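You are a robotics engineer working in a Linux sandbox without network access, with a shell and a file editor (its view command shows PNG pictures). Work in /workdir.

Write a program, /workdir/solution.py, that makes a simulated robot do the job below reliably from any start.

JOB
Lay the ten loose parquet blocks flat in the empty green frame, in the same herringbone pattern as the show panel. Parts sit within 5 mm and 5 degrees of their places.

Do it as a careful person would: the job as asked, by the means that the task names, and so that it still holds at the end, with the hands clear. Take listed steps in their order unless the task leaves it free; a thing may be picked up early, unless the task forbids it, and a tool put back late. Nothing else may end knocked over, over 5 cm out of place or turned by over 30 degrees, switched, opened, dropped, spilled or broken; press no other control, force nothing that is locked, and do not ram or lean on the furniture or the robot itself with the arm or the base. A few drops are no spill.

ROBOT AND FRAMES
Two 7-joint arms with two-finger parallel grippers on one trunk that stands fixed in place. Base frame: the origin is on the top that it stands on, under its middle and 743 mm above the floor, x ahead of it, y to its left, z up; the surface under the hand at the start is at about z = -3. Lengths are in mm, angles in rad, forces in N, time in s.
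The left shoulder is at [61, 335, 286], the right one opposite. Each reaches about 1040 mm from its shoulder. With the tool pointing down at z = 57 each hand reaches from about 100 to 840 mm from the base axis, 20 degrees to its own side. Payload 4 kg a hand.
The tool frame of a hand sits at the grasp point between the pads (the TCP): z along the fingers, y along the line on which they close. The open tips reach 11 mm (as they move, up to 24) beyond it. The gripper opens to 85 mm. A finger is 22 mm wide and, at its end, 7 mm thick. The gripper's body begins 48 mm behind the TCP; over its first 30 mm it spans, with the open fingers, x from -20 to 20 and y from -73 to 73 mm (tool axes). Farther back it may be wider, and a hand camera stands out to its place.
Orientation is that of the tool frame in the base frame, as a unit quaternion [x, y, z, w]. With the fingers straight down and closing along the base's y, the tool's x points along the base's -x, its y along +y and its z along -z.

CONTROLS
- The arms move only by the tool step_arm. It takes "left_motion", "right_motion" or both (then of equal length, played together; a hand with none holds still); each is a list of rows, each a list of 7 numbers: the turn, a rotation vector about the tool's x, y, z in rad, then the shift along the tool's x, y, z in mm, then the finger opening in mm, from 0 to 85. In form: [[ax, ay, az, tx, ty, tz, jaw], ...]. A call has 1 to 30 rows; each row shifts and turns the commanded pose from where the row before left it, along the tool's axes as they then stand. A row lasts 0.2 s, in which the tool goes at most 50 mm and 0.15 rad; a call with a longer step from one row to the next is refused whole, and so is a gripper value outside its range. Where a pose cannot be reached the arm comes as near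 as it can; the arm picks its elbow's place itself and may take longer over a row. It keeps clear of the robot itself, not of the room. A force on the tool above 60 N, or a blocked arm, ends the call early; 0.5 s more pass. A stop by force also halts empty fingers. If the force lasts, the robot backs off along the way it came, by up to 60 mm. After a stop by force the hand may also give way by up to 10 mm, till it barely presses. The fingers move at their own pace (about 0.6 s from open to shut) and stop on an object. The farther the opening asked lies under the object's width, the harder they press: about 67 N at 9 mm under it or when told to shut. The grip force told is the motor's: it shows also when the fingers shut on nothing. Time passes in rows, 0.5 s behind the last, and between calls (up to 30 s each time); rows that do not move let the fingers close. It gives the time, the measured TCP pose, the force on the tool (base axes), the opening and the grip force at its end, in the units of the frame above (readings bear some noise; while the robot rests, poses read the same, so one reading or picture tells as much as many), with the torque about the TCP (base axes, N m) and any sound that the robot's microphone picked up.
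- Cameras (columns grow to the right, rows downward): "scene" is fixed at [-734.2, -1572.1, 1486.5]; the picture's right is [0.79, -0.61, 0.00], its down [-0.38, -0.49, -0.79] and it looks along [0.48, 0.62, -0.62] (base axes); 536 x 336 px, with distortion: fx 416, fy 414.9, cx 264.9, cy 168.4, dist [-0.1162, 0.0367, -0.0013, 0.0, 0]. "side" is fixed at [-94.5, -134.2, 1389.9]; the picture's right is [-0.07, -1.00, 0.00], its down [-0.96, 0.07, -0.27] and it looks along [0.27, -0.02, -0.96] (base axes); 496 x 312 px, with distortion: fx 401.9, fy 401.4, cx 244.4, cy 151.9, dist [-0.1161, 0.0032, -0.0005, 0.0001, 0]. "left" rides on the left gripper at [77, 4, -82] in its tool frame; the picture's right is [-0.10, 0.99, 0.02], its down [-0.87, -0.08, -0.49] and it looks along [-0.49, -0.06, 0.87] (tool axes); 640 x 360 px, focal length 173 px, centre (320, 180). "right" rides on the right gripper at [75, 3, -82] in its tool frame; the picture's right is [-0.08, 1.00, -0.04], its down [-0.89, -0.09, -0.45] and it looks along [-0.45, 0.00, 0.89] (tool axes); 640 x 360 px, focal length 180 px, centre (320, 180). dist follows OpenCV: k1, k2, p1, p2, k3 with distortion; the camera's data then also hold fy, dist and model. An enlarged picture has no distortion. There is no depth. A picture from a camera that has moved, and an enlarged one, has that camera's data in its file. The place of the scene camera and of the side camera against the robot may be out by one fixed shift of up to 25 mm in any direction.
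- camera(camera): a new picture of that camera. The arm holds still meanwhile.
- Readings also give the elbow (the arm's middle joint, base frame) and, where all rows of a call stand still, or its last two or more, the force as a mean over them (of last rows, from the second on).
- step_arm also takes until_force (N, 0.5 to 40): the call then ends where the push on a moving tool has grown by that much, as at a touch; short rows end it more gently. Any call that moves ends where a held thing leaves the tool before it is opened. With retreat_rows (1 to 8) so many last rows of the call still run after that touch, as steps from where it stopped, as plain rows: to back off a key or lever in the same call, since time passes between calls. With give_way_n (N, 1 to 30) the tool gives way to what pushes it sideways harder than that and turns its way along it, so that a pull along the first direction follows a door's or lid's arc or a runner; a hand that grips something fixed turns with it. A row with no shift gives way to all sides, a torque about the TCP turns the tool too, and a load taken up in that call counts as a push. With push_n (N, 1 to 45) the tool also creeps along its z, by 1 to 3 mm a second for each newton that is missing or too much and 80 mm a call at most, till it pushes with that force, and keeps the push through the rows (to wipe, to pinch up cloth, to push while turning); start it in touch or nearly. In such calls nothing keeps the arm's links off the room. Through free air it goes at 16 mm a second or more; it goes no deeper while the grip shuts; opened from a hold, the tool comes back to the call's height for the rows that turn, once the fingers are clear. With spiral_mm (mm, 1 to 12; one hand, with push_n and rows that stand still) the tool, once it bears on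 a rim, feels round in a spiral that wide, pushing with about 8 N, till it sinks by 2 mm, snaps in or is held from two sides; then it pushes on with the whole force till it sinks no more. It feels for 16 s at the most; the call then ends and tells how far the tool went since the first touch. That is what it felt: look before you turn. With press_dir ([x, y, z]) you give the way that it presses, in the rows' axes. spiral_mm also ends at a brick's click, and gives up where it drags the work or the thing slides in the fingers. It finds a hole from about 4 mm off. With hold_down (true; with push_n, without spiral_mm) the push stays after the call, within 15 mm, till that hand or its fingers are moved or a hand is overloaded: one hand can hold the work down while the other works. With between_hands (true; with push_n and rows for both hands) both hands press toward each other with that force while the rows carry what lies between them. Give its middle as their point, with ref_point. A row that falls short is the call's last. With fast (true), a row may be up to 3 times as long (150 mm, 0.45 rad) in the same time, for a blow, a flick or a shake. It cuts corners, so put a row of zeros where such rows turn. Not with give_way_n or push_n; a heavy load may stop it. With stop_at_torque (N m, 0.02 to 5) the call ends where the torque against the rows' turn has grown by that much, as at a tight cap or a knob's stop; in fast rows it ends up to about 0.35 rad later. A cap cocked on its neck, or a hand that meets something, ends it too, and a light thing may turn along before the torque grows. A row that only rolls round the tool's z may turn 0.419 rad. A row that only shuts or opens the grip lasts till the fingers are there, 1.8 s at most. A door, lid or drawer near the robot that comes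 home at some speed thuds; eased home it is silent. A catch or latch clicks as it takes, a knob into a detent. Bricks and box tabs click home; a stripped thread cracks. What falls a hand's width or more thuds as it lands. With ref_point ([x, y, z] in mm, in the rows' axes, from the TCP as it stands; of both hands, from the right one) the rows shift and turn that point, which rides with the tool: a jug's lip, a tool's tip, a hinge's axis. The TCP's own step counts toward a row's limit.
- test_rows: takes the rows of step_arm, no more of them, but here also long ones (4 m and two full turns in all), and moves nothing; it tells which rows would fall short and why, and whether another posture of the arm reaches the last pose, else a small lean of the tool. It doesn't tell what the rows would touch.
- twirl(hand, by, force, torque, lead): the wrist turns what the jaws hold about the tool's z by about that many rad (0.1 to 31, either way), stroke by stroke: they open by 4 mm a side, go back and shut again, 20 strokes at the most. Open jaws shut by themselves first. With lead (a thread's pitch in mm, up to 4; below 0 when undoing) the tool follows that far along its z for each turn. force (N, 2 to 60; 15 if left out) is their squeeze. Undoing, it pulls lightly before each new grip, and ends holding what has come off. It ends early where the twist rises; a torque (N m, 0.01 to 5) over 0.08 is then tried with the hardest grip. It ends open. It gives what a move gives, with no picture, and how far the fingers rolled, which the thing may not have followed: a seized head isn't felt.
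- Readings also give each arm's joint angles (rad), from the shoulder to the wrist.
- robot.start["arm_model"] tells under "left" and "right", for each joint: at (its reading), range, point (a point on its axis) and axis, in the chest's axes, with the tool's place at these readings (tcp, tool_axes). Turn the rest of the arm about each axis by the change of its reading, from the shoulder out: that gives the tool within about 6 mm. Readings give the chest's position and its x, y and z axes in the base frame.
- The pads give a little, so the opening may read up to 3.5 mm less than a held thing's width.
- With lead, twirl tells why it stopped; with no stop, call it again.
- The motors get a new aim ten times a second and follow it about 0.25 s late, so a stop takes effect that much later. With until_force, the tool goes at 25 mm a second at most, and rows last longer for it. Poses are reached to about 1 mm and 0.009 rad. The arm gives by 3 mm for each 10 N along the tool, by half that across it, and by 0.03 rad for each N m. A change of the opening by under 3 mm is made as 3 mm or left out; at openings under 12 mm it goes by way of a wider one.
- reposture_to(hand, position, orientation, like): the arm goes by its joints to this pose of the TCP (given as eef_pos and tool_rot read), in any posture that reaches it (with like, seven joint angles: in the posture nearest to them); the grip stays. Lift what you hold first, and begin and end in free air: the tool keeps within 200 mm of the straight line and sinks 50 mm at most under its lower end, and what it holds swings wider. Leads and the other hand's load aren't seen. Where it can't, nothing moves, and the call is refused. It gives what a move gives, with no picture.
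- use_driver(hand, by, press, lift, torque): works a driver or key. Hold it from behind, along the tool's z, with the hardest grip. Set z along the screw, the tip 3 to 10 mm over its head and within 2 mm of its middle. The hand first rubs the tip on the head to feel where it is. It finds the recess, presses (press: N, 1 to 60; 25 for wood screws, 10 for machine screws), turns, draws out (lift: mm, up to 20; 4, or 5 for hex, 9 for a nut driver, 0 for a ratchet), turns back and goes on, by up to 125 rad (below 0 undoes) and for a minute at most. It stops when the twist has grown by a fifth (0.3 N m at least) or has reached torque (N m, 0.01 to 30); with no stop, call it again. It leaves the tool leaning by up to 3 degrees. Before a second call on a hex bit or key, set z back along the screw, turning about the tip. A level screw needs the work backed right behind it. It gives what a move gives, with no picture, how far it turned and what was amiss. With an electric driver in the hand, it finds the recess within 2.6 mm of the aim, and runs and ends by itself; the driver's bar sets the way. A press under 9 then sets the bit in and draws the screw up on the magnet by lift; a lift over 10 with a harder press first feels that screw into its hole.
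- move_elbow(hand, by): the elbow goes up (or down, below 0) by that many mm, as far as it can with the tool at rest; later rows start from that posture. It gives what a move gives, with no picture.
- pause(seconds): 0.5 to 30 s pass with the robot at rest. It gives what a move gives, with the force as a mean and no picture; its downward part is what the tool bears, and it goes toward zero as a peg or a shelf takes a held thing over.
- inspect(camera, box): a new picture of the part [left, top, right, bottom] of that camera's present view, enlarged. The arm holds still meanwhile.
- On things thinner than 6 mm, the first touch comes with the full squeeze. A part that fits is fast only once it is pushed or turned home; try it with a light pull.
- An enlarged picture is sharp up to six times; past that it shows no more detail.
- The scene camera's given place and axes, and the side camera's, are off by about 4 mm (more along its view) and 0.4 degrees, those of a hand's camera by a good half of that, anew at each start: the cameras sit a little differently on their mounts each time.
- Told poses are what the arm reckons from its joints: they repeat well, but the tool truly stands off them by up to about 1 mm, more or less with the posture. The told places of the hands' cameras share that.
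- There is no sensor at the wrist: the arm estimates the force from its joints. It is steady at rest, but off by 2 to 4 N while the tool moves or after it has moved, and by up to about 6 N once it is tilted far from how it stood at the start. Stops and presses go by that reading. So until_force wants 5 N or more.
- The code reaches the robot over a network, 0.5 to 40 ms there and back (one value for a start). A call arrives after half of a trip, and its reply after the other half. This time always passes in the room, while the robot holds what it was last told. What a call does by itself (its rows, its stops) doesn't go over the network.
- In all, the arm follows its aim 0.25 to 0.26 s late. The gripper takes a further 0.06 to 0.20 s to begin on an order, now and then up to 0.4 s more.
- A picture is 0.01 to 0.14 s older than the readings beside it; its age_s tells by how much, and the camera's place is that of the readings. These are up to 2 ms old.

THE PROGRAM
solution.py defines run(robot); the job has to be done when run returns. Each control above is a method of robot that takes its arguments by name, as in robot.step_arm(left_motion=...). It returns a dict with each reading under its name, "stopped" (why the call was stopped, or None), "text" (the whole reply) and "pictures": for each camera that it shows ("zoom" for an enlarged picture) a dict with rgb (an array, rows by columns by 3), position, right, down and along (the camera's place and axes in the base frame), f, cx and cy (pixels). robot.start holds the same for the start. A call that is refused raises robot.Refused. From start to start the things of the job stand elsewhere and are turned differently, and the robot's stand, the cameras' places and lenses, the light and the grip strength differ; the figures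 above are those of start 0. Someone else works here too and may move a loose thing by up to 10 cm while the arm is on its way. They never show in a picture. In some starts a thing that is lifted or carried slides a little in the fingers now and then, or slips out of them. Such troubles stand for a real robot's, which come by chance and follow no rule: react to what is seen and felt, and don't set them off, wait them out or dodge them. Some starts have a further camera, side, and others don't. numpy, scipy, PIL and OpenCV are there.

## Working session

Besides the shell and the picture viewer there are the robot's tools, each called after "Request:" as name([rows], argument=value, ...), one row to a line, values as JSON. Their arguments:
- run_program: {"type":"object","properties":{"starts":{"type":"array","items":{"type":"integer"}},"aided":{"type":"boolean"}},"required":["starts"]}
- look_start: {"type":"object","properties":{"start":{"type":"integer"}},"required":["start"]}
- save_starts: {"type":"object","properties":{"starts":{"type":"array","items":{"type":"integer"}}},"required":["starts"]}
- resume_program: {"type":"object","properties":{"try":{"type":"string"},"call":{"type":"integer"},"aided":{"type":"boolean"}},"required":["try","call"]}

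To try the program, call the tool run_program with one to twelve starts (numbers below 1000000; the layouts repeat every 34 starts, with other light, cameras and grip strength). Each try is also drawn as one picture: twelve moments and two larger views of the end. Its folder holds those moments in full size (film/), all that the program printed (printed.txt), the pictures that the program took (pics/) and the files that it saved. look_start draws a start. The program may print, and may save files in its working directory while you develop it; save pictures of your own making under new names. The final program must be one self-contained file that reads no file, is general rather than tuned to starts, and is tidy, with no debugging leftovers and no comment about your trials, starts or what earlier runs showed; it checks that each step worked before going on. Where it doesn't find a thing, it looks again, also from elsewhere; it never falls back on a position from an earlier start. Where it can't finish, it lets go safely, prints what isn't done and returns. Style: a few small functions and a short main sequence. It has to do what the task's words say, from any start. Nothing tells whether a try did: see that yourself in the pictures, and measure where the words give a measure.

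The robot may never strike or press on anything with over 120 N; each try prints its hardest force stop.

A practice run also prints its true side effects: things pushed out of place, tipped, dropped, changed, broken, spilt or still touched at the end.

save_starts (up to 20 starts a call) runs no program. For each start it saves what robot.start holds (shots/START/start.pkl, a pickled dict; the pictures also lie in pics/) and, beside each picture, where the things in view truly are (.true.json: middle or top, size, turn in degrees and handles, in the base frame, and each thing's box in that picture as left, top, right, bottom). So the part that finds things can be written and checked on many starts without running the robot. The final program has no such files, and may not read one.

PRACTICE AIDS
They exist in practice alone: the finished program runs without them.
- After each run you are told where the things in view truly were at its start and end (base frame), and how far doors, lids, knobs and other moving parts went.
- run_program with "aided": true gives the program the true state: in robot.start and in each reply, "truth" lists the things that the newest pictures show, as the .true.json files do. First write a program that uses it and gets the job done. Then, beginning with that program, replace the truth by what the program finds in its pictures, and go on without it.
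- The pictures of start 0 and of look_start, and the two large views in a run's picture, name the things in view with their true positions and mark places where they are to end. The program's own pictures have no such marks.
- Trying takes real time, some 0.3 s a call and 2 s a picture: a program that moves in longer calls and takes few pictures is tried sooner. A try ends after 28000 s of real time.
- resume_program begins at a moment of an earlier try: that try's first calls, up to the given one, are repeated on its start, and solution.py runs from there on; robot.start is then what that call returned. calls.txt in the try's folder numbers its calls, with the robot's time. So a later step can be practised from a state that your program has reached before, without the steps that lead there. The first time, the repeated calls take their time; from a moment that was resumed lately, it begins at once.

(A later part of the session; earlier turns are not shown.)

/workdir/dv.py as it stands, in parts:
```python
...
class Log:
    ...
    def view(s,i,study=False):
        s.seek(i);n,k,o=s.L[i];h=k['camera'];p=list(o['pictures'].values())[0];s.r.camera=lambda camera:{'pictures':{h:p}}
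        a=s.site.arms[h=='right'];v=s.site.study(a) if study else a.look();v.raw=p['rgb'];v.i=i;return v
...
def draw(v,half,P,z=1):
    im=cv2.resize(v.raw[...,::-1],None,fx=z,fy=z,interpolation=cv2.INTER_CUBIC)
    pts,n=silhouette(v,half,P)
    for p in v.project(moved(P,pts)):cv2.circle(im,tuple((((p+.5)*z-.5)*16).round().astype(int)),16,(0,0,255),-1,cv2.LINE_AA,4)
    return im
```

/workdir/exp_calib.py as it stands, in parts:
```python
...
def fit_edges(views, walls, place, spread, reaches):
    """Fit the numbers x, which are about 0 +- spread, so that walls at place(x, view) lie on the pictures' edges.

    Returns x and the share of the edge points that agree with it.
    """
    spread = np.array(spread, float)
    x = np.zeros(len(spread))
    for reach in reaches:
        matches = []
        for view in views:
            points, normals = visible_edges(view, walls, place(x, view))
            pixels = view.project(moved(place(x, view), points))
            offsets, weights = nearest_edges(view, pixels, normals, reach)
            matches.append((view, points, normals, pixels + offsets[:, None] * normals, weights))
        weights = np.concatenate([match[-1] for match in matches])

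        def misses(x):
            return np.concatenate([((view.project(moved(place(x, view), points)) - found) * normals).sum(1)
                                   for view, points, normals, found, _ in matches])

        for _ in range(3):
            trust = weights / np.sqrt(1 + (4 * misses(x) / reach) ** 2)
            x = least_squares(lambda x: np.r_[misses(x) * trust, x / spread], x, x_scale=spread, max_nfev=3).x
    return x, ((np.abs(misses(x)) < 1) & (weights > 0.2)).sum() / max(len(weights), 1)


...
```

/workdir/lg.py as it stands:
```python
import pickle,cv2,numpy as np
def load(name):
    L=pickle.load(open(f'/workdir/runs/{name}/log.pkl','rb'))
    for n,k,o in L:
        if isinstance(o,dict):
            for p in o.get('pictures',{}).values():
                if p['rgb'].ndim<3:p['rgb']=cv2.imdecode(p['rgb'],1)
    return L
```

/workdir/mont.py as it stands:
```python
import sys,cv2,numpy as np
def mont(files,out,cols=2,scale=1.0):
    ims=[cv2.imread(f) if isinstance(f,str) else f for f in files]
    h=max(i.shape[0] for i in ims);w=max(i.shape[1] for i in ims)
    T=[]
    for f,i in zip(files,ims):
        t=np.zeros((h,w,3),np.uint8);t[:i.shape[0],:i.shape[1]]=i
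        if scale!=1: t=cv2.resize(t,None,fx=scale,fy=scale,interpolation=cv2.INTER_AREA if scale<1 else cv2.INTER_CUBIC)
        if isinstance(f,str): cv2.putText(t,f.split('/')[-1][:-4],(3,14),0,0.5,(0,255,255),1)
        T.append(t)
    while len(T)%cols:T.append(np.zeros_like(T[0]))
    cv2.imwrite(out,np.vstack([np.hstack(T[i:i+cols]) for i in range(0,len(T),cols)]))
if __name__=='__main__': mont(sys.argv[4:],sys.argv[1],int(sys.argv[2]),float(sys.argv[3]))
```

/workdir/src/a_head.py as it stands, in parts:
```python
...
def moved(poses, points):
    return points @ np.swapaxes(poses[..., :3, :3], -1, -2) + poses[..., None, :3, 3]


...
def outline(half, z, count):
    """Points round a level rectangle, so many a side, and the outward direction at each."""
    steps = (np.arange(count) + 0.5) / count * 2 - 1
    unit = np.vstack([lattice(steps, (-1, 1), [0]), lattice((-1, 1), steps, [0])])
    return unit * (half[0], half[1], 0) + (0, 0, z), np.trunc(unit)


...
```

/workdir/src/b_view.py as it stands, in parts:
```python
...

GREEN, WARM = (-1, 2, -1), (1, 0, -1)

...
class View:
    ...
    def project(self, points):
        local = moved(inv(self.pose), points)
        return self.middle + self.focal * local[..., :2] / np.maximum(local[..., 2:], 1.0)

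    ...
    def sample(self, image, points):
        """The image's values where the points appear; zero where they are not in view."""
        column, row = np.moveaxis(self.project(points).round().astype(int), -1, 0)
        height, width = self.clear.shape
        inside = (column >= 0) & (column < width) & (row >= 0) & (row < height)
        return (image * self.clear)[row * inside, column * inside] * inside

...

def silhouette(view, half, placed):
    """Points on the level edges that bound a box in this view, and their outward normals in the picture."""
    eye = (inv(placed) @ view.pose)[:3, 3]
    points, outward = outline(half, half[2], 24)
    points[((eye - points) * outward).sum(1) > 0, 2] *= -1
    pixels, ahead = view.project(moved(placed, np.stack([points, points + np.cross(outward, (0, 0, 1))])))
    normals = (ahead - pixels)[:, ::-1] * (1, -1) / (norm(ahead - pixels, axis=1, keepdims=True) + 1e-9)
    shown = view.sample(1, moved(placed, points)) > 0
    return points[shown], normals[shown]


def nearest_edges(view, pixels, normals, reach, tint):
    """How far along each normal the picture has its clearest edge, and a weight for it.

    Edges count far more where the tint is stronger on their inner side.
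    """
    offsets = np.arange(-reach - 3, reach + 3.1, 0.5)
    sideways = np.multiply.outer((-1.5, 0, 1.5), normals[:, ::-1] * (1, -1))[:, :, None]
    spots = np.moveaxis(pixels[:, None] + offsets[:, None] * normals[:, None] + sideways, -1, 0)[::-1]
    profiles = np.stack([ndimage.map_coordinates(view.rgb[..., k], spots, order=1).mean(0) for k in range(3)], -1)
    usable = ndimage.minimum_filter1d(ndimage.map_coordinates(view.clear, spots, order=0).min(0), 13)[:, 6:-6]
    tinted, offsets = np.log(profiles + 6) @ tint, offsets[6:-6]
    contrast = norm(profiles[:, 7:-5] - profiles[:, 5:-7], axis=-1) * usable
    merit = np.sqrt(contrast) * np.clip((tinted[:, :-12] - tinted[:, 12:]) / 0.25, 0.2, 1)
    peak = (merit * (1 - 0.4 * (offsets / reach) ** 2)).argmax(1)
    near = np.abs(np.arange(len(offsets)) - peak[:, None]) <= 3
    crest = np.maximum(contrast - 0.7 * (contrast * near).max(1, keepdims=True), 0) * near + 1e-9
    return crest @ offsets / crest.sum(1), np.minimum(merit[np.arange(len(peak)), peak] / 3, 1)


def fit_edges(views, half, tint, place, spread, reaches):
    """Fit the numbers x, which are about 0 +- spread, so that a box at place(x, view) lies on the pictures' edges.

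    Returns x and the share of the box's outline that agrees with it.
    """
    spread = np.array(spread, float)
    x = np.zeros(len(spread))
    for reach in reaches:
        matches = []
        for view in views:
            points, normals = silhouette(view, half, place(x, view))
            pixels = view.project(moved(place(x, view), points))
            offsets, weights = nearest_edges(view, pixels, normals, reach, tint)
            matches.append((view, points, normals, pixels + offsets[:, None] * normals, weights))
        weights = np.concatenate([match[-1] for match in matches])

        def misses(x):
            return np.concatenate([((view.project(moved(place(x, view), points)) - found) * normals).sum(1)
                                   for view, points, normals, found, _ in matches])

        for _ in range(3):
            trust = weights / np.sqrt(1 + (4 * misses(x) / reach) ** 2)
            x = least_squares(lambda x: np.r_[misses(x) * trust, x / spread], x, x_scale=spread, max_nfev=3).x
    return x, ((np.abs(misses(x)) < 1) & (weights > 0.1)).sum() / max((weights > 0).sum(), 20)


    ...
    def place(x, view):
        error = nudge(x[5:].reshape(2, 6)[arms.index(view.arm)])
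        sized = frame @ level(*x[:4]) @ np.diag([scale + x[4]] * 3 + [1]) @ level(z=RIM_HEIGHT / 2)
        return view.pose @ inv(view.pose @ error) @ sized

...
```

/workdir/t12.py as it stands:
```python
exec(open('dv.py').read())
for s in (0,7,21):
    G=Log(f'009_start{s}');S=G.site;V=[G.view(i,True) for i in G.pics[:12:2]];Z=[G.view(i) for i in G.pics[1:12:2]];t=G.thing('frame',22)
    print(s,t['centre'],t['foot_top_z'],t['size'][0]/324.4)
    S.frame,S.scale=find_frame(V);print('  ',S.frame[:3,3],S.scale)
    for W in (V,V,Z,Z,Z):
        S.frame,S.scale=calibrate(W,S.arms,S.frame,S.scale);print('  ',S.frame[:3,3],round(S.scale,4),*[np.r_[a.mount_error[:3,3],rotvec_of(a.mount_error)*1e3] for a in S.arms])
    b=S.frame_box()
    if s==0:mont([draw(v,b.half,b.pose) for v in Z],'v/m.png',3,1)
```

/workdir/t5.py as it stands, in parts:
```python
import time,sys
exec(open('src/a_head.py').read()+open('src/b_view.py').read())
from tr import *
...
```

View /workdir/v/m.png

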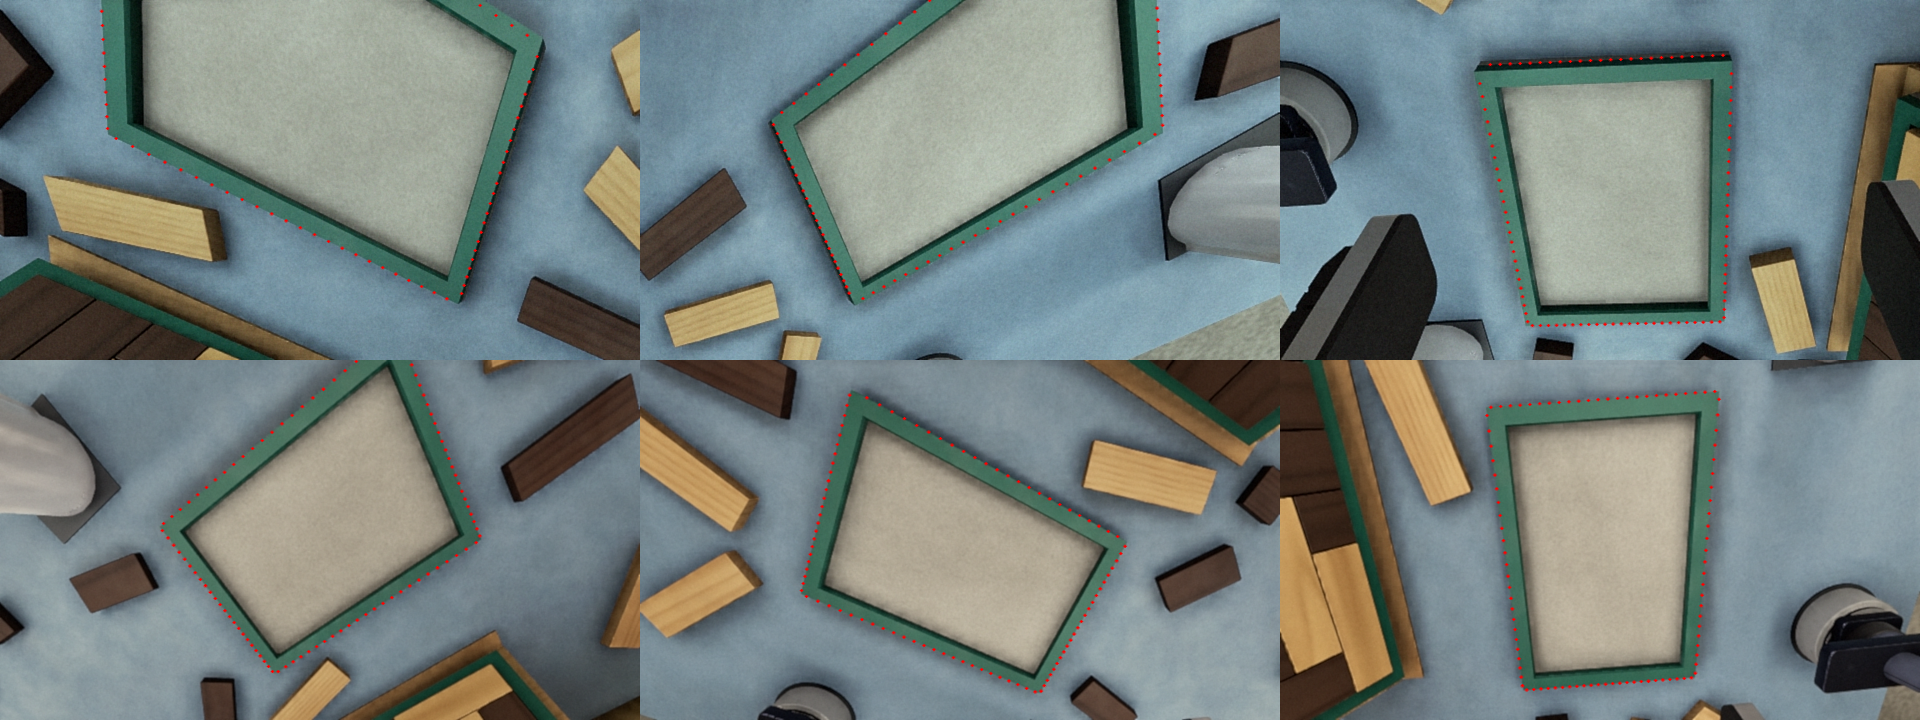

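```bash
cd /workdir && python3 - <<'E'
s=open('src/b_view.py').read()
a=s.index('def silhouette');b=s.index('def nearest_edges')
s=s[:a]+'''def top_edges(view, half, placed, tint):
    """Points on the edges of a box's top, their outward normals in the picture, and the colour that ends there.

    That is the box's tint, or plain brightness where its darker side shows. Slivers of a side are left out.
    """
    points, outward = outline(half, half[2], 24)
    stack = [points, points + np.cross(outward, (0, 0, 1)), points * (1, 1, -1)]
    pixels, ahead, below = view.project(moved(placed, np.stack(stack)))
    normals = (ahead - pixels)[:, ::-1] * (1, -1) / (norm(ahead - pixels, axis=1, keepdims=True) + 1e-9)
    side = ((below - pixels) * normals).sum(1)
    use = (view.sample(1, moved(placed, points)) > 0) & ((side < 0.7) | (side > 4))
    return points[use], normals[use], np.where(side[use, None] > 4, BRIGHT, tint)


'''+s[b:]
s=s.replace("GREEN, WARM = (-1, 2, -1), (1, 0, -1)","GREEN, WARM, BRIGHT = (-1, 2, -1), (1, 0, -1), (0.4, 0.4, 0.4)")
s=s.replace("def nearest_edges(view, pixels, normals, reach, tint):","def nearest_edges(view, pixels, normals, reach, tints):")
s=s.replace("np.log(profiles + 6) @ tint,","(np.log(profiles + 6) * tints[:, None]).sum(-1),")
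s=s.replace("points, normals = silhouette(view, half, place(x, view))","points, normals, tints = top_edges(view, half, place(x, view), tint)").replace("normals, reach, tint)\n            matches","normals, reach, tints)\n            matches")
s=s.replace("(weights > 0.1)","(weights > 0.2)")
open('src/b_view.py','w').write(s)
s=open('dv.py').read().replace("pts,n=silhouette(v,half,P)","pts,n,_=top_edges(v,half,P,WARM)");open('dv.py','w').write(s)
E
python3 t12.py
```

```text
0 [287.0, -117.0, 9.0] [-3.0, 22.0] 0.9586929716399507
   [ 285.08 -115.87   -6.51] 0.9792912802440614
   [ 286.88 -116.19   -4.1 ] 0.9626 [ 3.71 -1.49  1.93  0.16 -4.23  0.09] [-0.68  0.81 -1.5  -1.37 -2.33  1.12]
   [ 286.91 -116.1    -4.08] 0.9625 [ 4.92 -1.57  1.88  0.01 -5.88 -0.32] [-0.43  0.7  -1.63 -1.71 -3.18  2.15]
   [ 287.22 -116.36   -2.22] 0.9572 [ 3.63 -1.25  1.76  1.87 -4.38  0.06] [ 0.35  0.1  -0.71 -2.22 -4.9   1.54]
   [ 287.23 -116.36   -2.18] 0.9572 [ 3.58 -1.19  1.74  1.94 -4.3   0.08] [ 0.74 -0.02 -0.76 -2.49 -5.6   1.23]
   [ 287.23 -116.36   -2.14] 0.9572 [ 3.57 -1.17  1.71  1.94 -4.3   0.08] [ 0.91 -0.06 -0.79 -2.59 -5.9   1.1 ]
7 [289.0, -8.0, 13.0] [-1.0, 26.0] 1.0758323057953145
   [289.36  -9.98  -7.31] 1.1004911536409114
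   [289.24  -8.9   -3.42] 1.0796 [-1.41 -1.14 -2.32  2.34 -1.99  3.09] [-0.77 -1.58  1.52 -0.53  2.08 -1.17]
   [289.11  -8.95  -3.29] 1.0793 [-1.66 -1.1  -2.44  2.45 -1.93  3.95] [-1.08 -1.92  1.39 -1.18  2.77 -1.63]
   [289.34  -8.91  -2.85] 1.0774 [-1.45 -1.05 -2.36  2.36 -2.69  4.35] [-0.5  -2.03  1.45 -0.91  1.92 -1.26]
   [289.34  -8.9   -2.83] 1.0774 [-1.41 -1.04 -2.37  2.36 -2.76  4.34] [-0.44 -2.01  1.43 -0.9   1.82 -1.27]
   [289.34  -8.9   -2.81] 1.0774 [-1.41 -1.03 -2.39  2.36 -2.77  4.34] [-0.43 -2.    1.42 -0.9   1.81 -1.27]
21 [394.0, 293.0, 12.0] [-1.0, 25.0] 0.9741060419235512
   [396.57 295.89  -9.51] 0.9974603651381551
   [394.26 291.86  -2.66] 0.9716 [-0.55 -0.63  2.21  0.9  -1.63  0.36] [-1.98 -1.65 -0.14 -1.07 -2.15 -4.08]
   [394.16 291.63  -2.25] 0.9704 [-0.44 -0.59  2.63  1.14 -1.92  0.39] [-1.82 -1.68 -0.37 -1.2  -2.4  -4.29]
   [394.29 291.87  -2.31] 0.971 [-0.32 -0.5   2.79  1.57 -2.03  0.42] [-1.56 -1.44 -0.73 -0.69 -2.31 -4.45]
   [394.29 291.86  -2.18] 0.9709 [-0.31 -0.39  2.71  1.68 -2.06  0.43] [-1.56 -1.38 -0.84 -0.67 -2.33 -4.46]
   [394.29 291.86  -2.05] 0.9709 [-0.3  -0.31  2.6   1.72 -2.06  0.43] [-1.57 -1.33 -0.96 -0.67 -2.34 -4.45]
```

```bash
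cd /workdir && cat build.sh && wc -l src/*.py && cat src/a_head.py src/b_view.py
```

```text
#!/bin/sh
cd /workdir
if [ "$1" = final ]; then cat src/[a-y]_*.py | grep -v '"DEV' > solution.py; else cat src/*.py > solution.py; fi
python3 -m py_compile solution.py
  127 src/a_head.py
  329 src/b_view.py
  174 src/c_arm.py
  115 src/d_site.py
  159 src/e_plan.py
  245 src/f_work.py
   29 src/z_dev.py
 1178 total
"""Lay the loose parquet blocks in the green frame, in the pattern of the show panel.

Lengths are in mm, angles in rad, poses are 4 x 4 matrices in the base frame.
"""
from dataclasses import dataclass, replace
from itertools import product

import cv2
import numpy as np
from numpy.linalg import inv, norm
from scipy import ndimage
from scipy.optimize import least_squares
from scipy.sparse.csgraph import dijkstra
from scipy.spatial.transform import Rotation

# Proportions of the parquet set; its scale is measured.
PITCH, JOINT, THICKNESS = 48.0, 0.8, 22.0
COLUMNS, ROWS = 6, 4
RIM_OUTER, RIM_INNER = np.array([162.2, 114.2]), np.array([144.2, 96.2])
FLOOR_HEIGHT, RIM_HEIGHT = 12.0, 26.0
PANEL_TILT, PANEL_FACE, PANEL_FOOT = 1.085, (0.0, -42.5, 134.0), (180.0, 105.0)

RANDOM = np.random.default_rng(0)


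class Setback(Exception):
    """A step did not work out."""


# ---------------------------------------------------------------- geometry

def pose(position=(0, 0, 0), rotvec=(0, 0, 0)):
    """Pose from a position and a rotation vector; both may be stacks."""
    position, rotvec = np.broadcast_arrays(np.array(position, float), np.array(rotvec, float))
    stack = position.shape[:-1]
    result = np.tile(np.eye(4), stack + (1, 1))
    result[..., :3, :3] = Rotation.from_rotvec(rotvec.reshape(-1, 3).copy()).as_matrix().reshape(stack + (3, 3))
    result[..., :3, 3] = position
    return result


def level(x=0.0, y=0.0, z=0.0, yaw=0.0):
    """Pose that is turned about z only."""
    x, y, z, yaw = np.broadcast_arrays(x, y, z, yaw)
    return pose(np.stack([x, y, z], -1), np.stack([0 * yaw, 0 * yaw, yaw], -1))


def nudge(values):
    """Pose from six numbers: a shift and a rotation vector."""
    return pose(values[..., :3], values[..., 3:6])


def moved(poses, points):
    return points @ np.swapaxes(poses[..., :3, :3], -1, -2) + poses[..., None, :3, 3]


def rotvec_of(poses):
    return Rotation.from_matrix(poses[..., :3, :3]).as_rotvec()


def yaw_of(placed):
    return np.arctan2(placed[1, 0], placed[0, 0])


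def lattice(*axes):
    return np.array(list(product(*axes)), float)


def outline(half, z, count):
    """Points round a level rectangle, so many a side, and the outward direction at each."""
    steps = (np.arange(count) + 0.5) / count * 2 - 1
    unit = np.vstack([lattice(steps, (-1, 1), [0]), lattice((-1, 1), steps, [0])])
    return unit * (half[0], half[1], 0) + (0, 0, z), np.trunc(unit)


@dataclass(eq=False)
class Box:
    pose: np.ndarray
    half: np.ndarray

    @property
    def centre(self):
        return self.pose[:3, 3]

    def carried_by(self, base):
        return replace(self, pose=base @ self.pose)

    def points(self, count=2):
        return moved(self.pose, lattice(*[np.linspace(-1, 1, count)] * 3) * self.half)

    def distance(self, points):
        """Signed distance of the points from the surface."""
        beyond = np.abs((points - self.centre) @ self.pose[:3, :3]) - self.half
        return norm(np.maximum(beyond, 0), axis=-1) + np.minimum(beyond.max(-1), 0)


class Rod:
    """A cylinder with round ends."""

    def __init__(self, start, end, radius):
        self.start, self.span, self.radius = np.array(start, float), np.subtract(end, start), radius

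    def points(self, count=2):
        around = lattice(*[(-1, -0.4, 0.4, 1)] * 3)
        around *= self.radius / norm(around, axis=1, keepdims=True)
        return np.vstack([self.start + share * self.span + around for share in np.linspace(0, 1, count)])

    def distance(self, points):
        share = np.clip((points - self.start) @ self.span / (self.span @ self.span), 0, 1)
        return norm(points - self.start - share[..., None] * self.span, axis=-1) - self.radius


@dataclass(eq=False)
class Block(Box):
    """A block, or its place in the pattern. Its x runs along the grain."""
    cells: int
    oak: bool

    @property
    def kind(self):
        return self.cells, self.oak


def block_half(cells, scale):
    return np.array([cells * PITCH - JOINT, PITCH - JOINT, THICKNESS]) * scale / 2


# ---------------------------------------------------------------- pictures

GREEN, WARM, BRIGHT = (-1, 2, -1), (1, 0, -1), (0.4, 0.4, 0.4)


def tip_reach(opening):
    """How far the fingertips stand beyond the TCP."""
    return np.interp(opening, (0, 25, 47, 60, 72, 85), (24, 23.5, 21.3, 18.8, 15.6, 11))


def finger_points(opening, side):
    """Corners of one finger with its linkage, in the tool frame."""
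    gap, tip = opening / 2, tip_reach(opening)
    parts = (lattice((-12, 12), (gap - 0.5, gap + 9), (tip + 1, tip - 38)),
             lattice((-15, 15), (gap, gap + 20), [tip - 40]),
             lattice((-20, 20), (5, 73), [-52]))
    return [np.vstack(pair) * [1, side, 1] for pair in zip(parts, parts[1:])]


def camera_pose(picture):
    axes = np.transpose([picture[key] for key in ("right", "down", "along")])
    return pose(picture["position"], Rotation.from_matrix(axes).as_rotvec())


class View:
    """A picture of a hand camera."""

    def __init__(self, picture, arm):
        self.arm, self.tool, self.told = arm, arm.pose, camera_pose(picture)
        self.focal, self.middle = picture["f"], np.array([picture["cx"], picture["cy"]]) - 0.5
        self.rgb = cv2.GaussianBlur(np.asarray(picture["rgb"], np.float32), (0, 0), 0.7)
        self.clear = np.ones(self.rgb.shape[:2], np.uint8)
        palm = lattice((-20, 20), (-73, 73), (-48, -75))
        for part in finger_points(arm.opening, 1) + finger_points(arm.opening, -1) + [palm]:
            self.cover(moved(self.tool, part))

    @property
    def pose(self):
        return self.told @ self.arm.mount_error

    def project(self, points):
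        local = moved(inv(self.pose), points)
        return self.middle + self.focal * local[..., :2] / np.maximum(local[..., 2:], 1.0)

    def cover(self, points):
        """Leave out the pixels within the hull of these points."""
        points = points[moved(inv(self.pose), points)[:, 2] > 10]
        if len(points):
            cv2.fillConvexPoly(self.clear, cv2.convexHull(self.project(points).round().astype(np.int32)), 0)

    def sample(self, image, points):
        """The image's values where the points appear; zero where they are not in view."""
        column, row = np.moveaxis(self.project(points).round().astype(int), -1, 0)
        height, width = self.clear.shape
        inside = (column >= 0) & (column < width) & (row >= 0) & (row < height)
        return (image * self.clear)[row * inside, column * inside] * inside

    def table_colour(self):
        """The table is the bluest large surface within reach."""
        spots = lattice(range(-50, 800, 8), range(-650, 650, 8), [0])
        colours = np.stack([self.sample(self.rgb[..., k], spots) for k in range(3)], -1)
        colours = colours[colours.min(1) > 30]
        red, green, blue = np.log(colours).T
        blueness = np.where(2 * green - red - blue < 0.24, blue - red, -1)
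        return np.median(colours[blueness >= np.percentile(blueness, 85) - 0.08], 0)

    def sort_pixels(self):
        """Tell the materials apart by how their colours differ from the table's."""
        red, green, blue = np.moveaxis(np.log(self.rgb / self.table_colour() + 0.04), -1, 0)
        warmth, light = red - blue, (red + green + blue) / 3
        self.green = (green - red > 0.1) & (2 * green - red - blue > 0.15)
        self.table = (np.abs(warmth) < 0.14) & (light > -0.8) & ~self.green
        self.wood = warmth > np.interp(light, (-0.45, -0.15), (0.31, 0.44))
        self.oak = self.wood & (light + 0.6 * warmth > 0.18)


def top_edges(view, half, placed, tint):
    """Points on the edges of a box's top, their outward normals in the picture, and the colour that ends there.

    That is the box's tint, or plain brightness where its darker side shows. Slivers of a side are left out.
    """
    points, outward = outline(half, half[2], 24)
    stack = [points, points + np.cross(outward, (0, 0, 1)), points * (1, 1, -1)]
    pixels, ahead, below = view.project(moved(placed, np.stack(stack)))
    normals = (ahead - pixels)[:, ::-1] * (1, -1) / (norm(ahead - pixels, axis=1, keepdims=True) + 1e-9)
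    side = ((below - pixels) * normals).sum(1)
    use = (view.sample(1, moved(placed, points)) > 0) & ((side < 0.7) | (side > 4))
    return points[use], normals[use], np.where(side[use, None] > 4, BRIGHT, tint)


def nearest_edges(view, pixels, normals, reach, tints):
    """How far along each normal the picture has its clearest edge, and a weight for it.

    Edges count far more where the tint is stronger on their inner side.
    """
    offsets = np.arange(-reach - 3, reach + 3.1, 0.5)
    sideways = np.multiply.outer((-1.5, 0, 1.5), normals[:, ::-1] * (1, -1))[:, :, None]
    spots = np.moveaxis(pixels[:, None] + offsets[:, None] * normals[:, None] + sideways, -1, 0)[::-1]
    profiles = np.stack([ndimage.map_coordinates(view.rgb[..., k], spots, order=1).mean(0) for k in range(3)], -1)
    usable = ndimage.minimum_filter1d(ndimage.map_coordinates(view.clear, spots, order=0).min(0), 13)[:, 6:-6]
    tinted, offsets = (np.log(profiles + 6) * tints[:, None]).sum(-1), offsets[6:-6]
    contrast = norm(profiles[:, 7:-5] - profiles[:, 5:-7], axis=-1) * usable
    merit = np.sqrt(contrast) * np.clip((tinted[:, :-12] - tinted[:, 12:]) / 0.25, 0.2, 1)
    peak = (merit * (1 - 0.4 * (offsets / reach) ** 2)).argmax(1)
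    near = np.abs(np.arange(len(offsets)) - peak[:, None]) <= 3
    crest = np.maximum(contrast - 0.7 * (contrast * near).max(1, keepdims=True), 0) * near + 1e-9
    return crest @ offsets / crest.sum(1), np.minimum(merit[np.arange(len(peak)), peak] / 3, 1)


def fit_edges(views, half, tint, place, spread, reaches):
    """Fit the numbers x, which are about 0 +- spread, so that a box at place(x, view) lies on the pictures' edges.

    Returns x and the share of the box's outline that agrees with it.
    """
    spread = np.array(spread, float)
    x = np.zeros(len(spread))
    for reach in reaches:
        matches = []
        for view in views:
            points, normals, tints = top_edges(view, half, place(x, view), tint)
            pixels = view.project(moved(place(x, view), points))
            offsets, weights = nearest_edges(view, pixels, normals, reach, tints)
            matches.append((view, points, normals, pixels + offsets[:, None] * normals, weights))
        weights = np.concatenate([match[-1] for match in matches])

        def misses(x):
            return np.concatenate([((view.project(moved(place(x, view), points)) - found) * normals).sum(1)
                                   for view, points, normals, found, _ in matches])

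        for _ in range(3):
            trust = weights / np.sqrt(1 + (4 * misses(x) / reach) ** 2)
            x = least_squares(lambda x: np.r_[misses(x) * trust, x / spread], x, x_scale=spread, max_nfev=3).x
    return x, ((np.abs(misses(x)) < 1) & (weights > 0.2)).sum() / max((weights > 0).sum(), 20)


def best_trial(score, centre, spread, count):
    """Maximise a score of several numbers by random trials that close in on the best ones."""
    spread = np.array(spread, float)
    trials = centre + RANDOM.uniform(-1, 1, (count, len(spread))) * spread
    step = spread * 2 * count ** (-1 / len(spread))
    for _ in range(14):
        scores = np.concatenate([score(part) for part in np.array_split(trials, len(trials) // 4000 + 1)])
        best = trials[np.argsort(-scores)[:20]]
        trials = np.repeat(best, 30, 0)
        trials += RANDOM.normal(size=trials.shape) * step * RANDOM.uniform(0.1, 1, (len(trials), 1))
        trials = np.vstack([best, np.clip(trials, centre - spread, centre + spread)])
        step *= 0.75
    return best[0], scores.max()


def ring_score(views, poses, scales):
    """How much greener the rim of a frame at these poses is than what lies beside it."""
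    middle = (RIM_OUTER + RIM_INNER) / 2
    points = np.vstack([outline(middle + offset, RIM_HEIGHT - 3, 4)[0] for offset in (-4, 4, -20, 20)])
    weights = np.repeat([1, 1, -0.5, -0.5], 16) / 32
    placed = moved(poses, points * scales[:, None, None])
    return sum(view.sample(view.green, placed) @ weights for view in views)


def find_frame(views):
    """The likeliest pose (on the table, x along the long side) and scale of the frame."""
    found, _ = best_trial(lambda x: ring_score(views, level(*x.T[:4]), x[:, 4]),
                          (400, 0, -5, 0, 1), (300, 480, 10, np.pi / 2 + 0.1, 0.12), 60000)
    return level(*found[:4]), found[4]


def calibrate(views, arms, frame, scale):
    """Fit the frame and the cameras' seats on their mounts together. Returns the frame's pose and scale."""
    def place(x, view):
        error = nudge(x[5:].reshape(2, 6)[arms.index(view.arm)])
        sized = frame @ level(*x[:4]) @ np.diag([scale + x[4]] * 3 + [1]) @ level(z=RIM_HEIGHT / 2)
        return view.pose @ inv(view.pose @ error) @ sized

    spread = [5, 5, 5, 0.03, 0.03] + [2.5, 2.5, 3.5, 0.004, 0.004, 0.004] * 2
    x, agreement = fit_edges(views, (*RIM_OUTER, RIM_HEIGHT / 2), GREEN, place, spread, (8, 4, 2))
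    if agreement < 0.5:
        raise Setback("the green frame was not found")
    for arm, error in zip(arms, x[5:].reshape(2, 6)):
        arm.mount_error = arm.mount_error @ nudge(error)
    return frame @ level(*x[:4]), scale + x[4]


def fit_box(views, box, tint, spread, reaches=(14, 6, 3, 2)):
    """The pose near the box's own that fits the views best, and the share of its outline that agrees."""
    x, agreement = fit_edges(views, box.half, tint, lambda x, _: box.pose @ nudge(x), spread, reaches)
    return box.pose @ nudge(x), agreement


def grain_runs_across(view, block):
    """Whether the streaks on the block's top run along its y."""
    steps = np.linspace(-0.8, 0.8, 80)
    spots = moved(block.pose, lattice(steps, steps, [1]) * block.half)
    face = np.ma.masked_equal(view.sample(view.rgb.sum(2), spots).reshape(80, 80), 0)
    along, across = (np.ma.std((part[3:] - part[:-3]).mean(1)) for part in (face.T, face))
    return across > along


def panel_face(foot, scale):
    """Pose of the surface of the panel's blocks."""
    return foot @ pose(np.multiply.outer(scale, PANEL_FACE), (PANEL_TILT, 0, 0))


def find_panel(views, frame):
    """Pose of the show panel's foot, and its scale. It stands near the frame and faces it."""
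    inside = lattice((-120, -40, 40, 120), (-70, 0, 70), [0])

    def foot(x):
        return frame @ level(yaw=x[..., 0]) @ level(y=x[..., 1], yaw=x[..., 2])

    def score(x):
        faces = panel_face(foot(x), x[:, 3])
        wood = sum(view.sample(view.wood, moved(faces, inside)).mean(1) for view in views)
        return ring_score(views, faces @ level(z=-(FLOOR_HEIGHT + THICKNESS) * x[:, 3]), x[:, 3]) + 0.2 * wood

    found, best = best_trial(score, (np.pi / 2, 350, 0, 1), (np.pi, 160, 0.7, 0.1), 60000)
    if best < 1.5:
        raise Setback("the show panel was not found")
    return foot(found), found[3]


def panel_boxes(foot, scale):
    face = panel_face(foot, scale)
    parts = ((foot, (0, 0, 5), (*PANEL_FOOT, 5)), (foot, (0, 45, 65), (PANEL_FOOT[0], 60, 65)),
             (face, (0, 0, -17), (*RIM_OUTER, 17)), (face, (0, 24, -41), (PANEL_FOOT[0], 149, 7)))
    return [Box(base @ pose(np.multiply(at, scale)), np.multiply(half, scale)) for base, at, half in parts]


def oak_shares(views, surface, scale):
    """For each cell of a pattern with this surface: the share of light oak in the wood seen there."""
    cells = lattice(np.arange(COLUMNS) - (COLUMNS - 1) / 2, np.arange(ROWS) - (ROWS - 1) / 2, [0])
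    spots = (cells[:, None] + lattice(*[(-0.25, 0, 0.25)] * 2, [0])) * PITCH * scale
    oak = sum(view.sample(view.oak, moved(surface, spots)).sum(1) for view in views)
    wood = sum(view.sample(view.wood, moved(surface, spots)).sum(1) for view in views)
    return np.where(wood >= 5, oak / np.maximum(wood, 1), np.nan).reshape(COLUMNS, ROWS)


def read_pattern(views, face, scale):
    """The panel's pieces as (column, row, cells, oak): light ones lie along the rows, dark ones across."""
    shares = oak_shares(views, face, scale)
    pieces = []
    for oak, joined in ((True, [[0, 1, 0]] * 3), (False, [[0] * 3, [1] * 3, [0] * 3])):
        labels, count = ndimage.label((shares > 0.5) == oak, joined)
        for cells in (np.argwhere(labels == k + 1) for k in range(count)):
            pieces.append((*cells.mean(0) - ((COLUMNS - 1) / 2, (ROWS - 1) / 2), len(cells), oak))
    if np.isnan(shares).any() or len(pieces) != 10 or max(piece[2] for piece in pieces) > 3:
        raise Setback("the pattern of the show panel could not be read")
    return pieces


# ---------------------------------------------------------------- what lies on the table

class Plan:
    """A map of the table from above, made from several views."""

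    def __init__(self, views, centre, reach, step, foot, top):
        self.corner, self.step = np.subtract(centre, reach), step
        cells = np.moveaxis(np.indices([int(2 * reach / step)] * 2), 0, -1)
        self.points = np.dstack([self.corner + cells * step, np.full(cells.shape[:2], foot)])
        raised = self.points + (0, 0, top - foot)
        table, solid, oak, seen = np.zeros((4, *cells.shape[:2]))
        for view in views:
            weight = (view.pose[2, 3] / norm(self.points - view.pose[:3, 3], axis=-1) ** 2) ** 2
            material = view.table + 2 * view.green + 3 * view.wood + view.oak
            low, high = view.sample(material, self.points), view.sample(material, raised)
            table += low == 1
            stands = (high >= 3) & (low != 1)
            solid += weight * stands
            oak += weight * (stands & (high == 4))
            seen += weight * ((high > 0) | (low == 1))
        self.table = table > 0
        self.solid, self.oak = solid > 0.55 * seen, oak > 0.5 * solid

    def inside(self, points, margin=0.0):
        """The cells within a margin of the hull of these points."""
        cells = ((points[:, :2] - self.corner) / self.step).round().astype(np.int32)
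        mask = cv2.fillConvexPoly(np.zeros(self.table.shape, np.uint8), cv2.convexHull(cells[:, ::-1].copy()), 1)
        return self.depth(mask == 0) <= margin

    def depth(self, mask):
        """How far each cell lies within the mask."""
        return cv2.distanceTransform(mask.astype(np.uint8), cv2.DIST_L2, 5) * self.step

    def signed_depth(self, mask):
        return self.depth(mask) - self.depth(~mask)

    def thick(self, mask, radius):
        """The parts of the mask that a disc of this radius fits into."""
        return self.depth(self.depth(mask) <= radius) <= radius

    def lookup(self, image, points):
        cells = np.clip(((points[..., :2] - self.corner) / self.step).round().astype(int), 0, len(image) - 1)
        return image[cells[..., 0], cells[..., 1]]

    def blocks(self, allowed, scale):
        """The blocks that account for the patches of wood within the allowed cells."""
        labels = ndimage.label(self.thick(self.solid, 8))[0]
        depth, found = self.depth(labels > 0), []
        for patch in (labels == k for k in np.unique(labels[allowed])[1:]):
            while 11 < depth[patch].max(initial=0) < 56 * scale and allowed[patch].mean() > 0.8:
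                block = best_rectangle(self.points[patch], self.step, scale)
                if block is None:
                    break
                covered = patch & self.inside(block.points(), 2)
                block.oak = self.oak[covered].mean() > 0.5
                found.append(block)
                patch &= ~covered
        return found


def best_rectangle(points, step, scale):
    """The block that covers most of these map cells and fewest others, unless it is mostly empty."""
    middle = points.mean(0)
    reach = norm(points - middle, axis=1).max() + 10
    bins = np.arange(-reach, reach, step)
    best, best_gain = None, -0.2
    for yaw in np.radians(np.arange(0, 180, 2)):
        turned = level(*middle, yaw)
        counts = np.histogram2d(*moved(inv(turned), points).T[:2], [bins, bins])[0]
        for cells in (1, 2, 3):
            half = block_half(cells, scale)
            size = (2 * half[:2] / step).round().astype(int)
            fill = ndimage.gaussian_filter(ndimage.uniform_filter(counts, size, mode="constant"), 0.6)
            gain = (fill.max() - 0.55) * cells
            if gain > best_gain:
                x, y = bins[list(np.unravel_index(fill.argmax(), fill.shape))] + size % 2 * step / 2
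                best, best_gain = Block(turned @ level(x, y, half[2]), half, cells, False), gain
    return best
```

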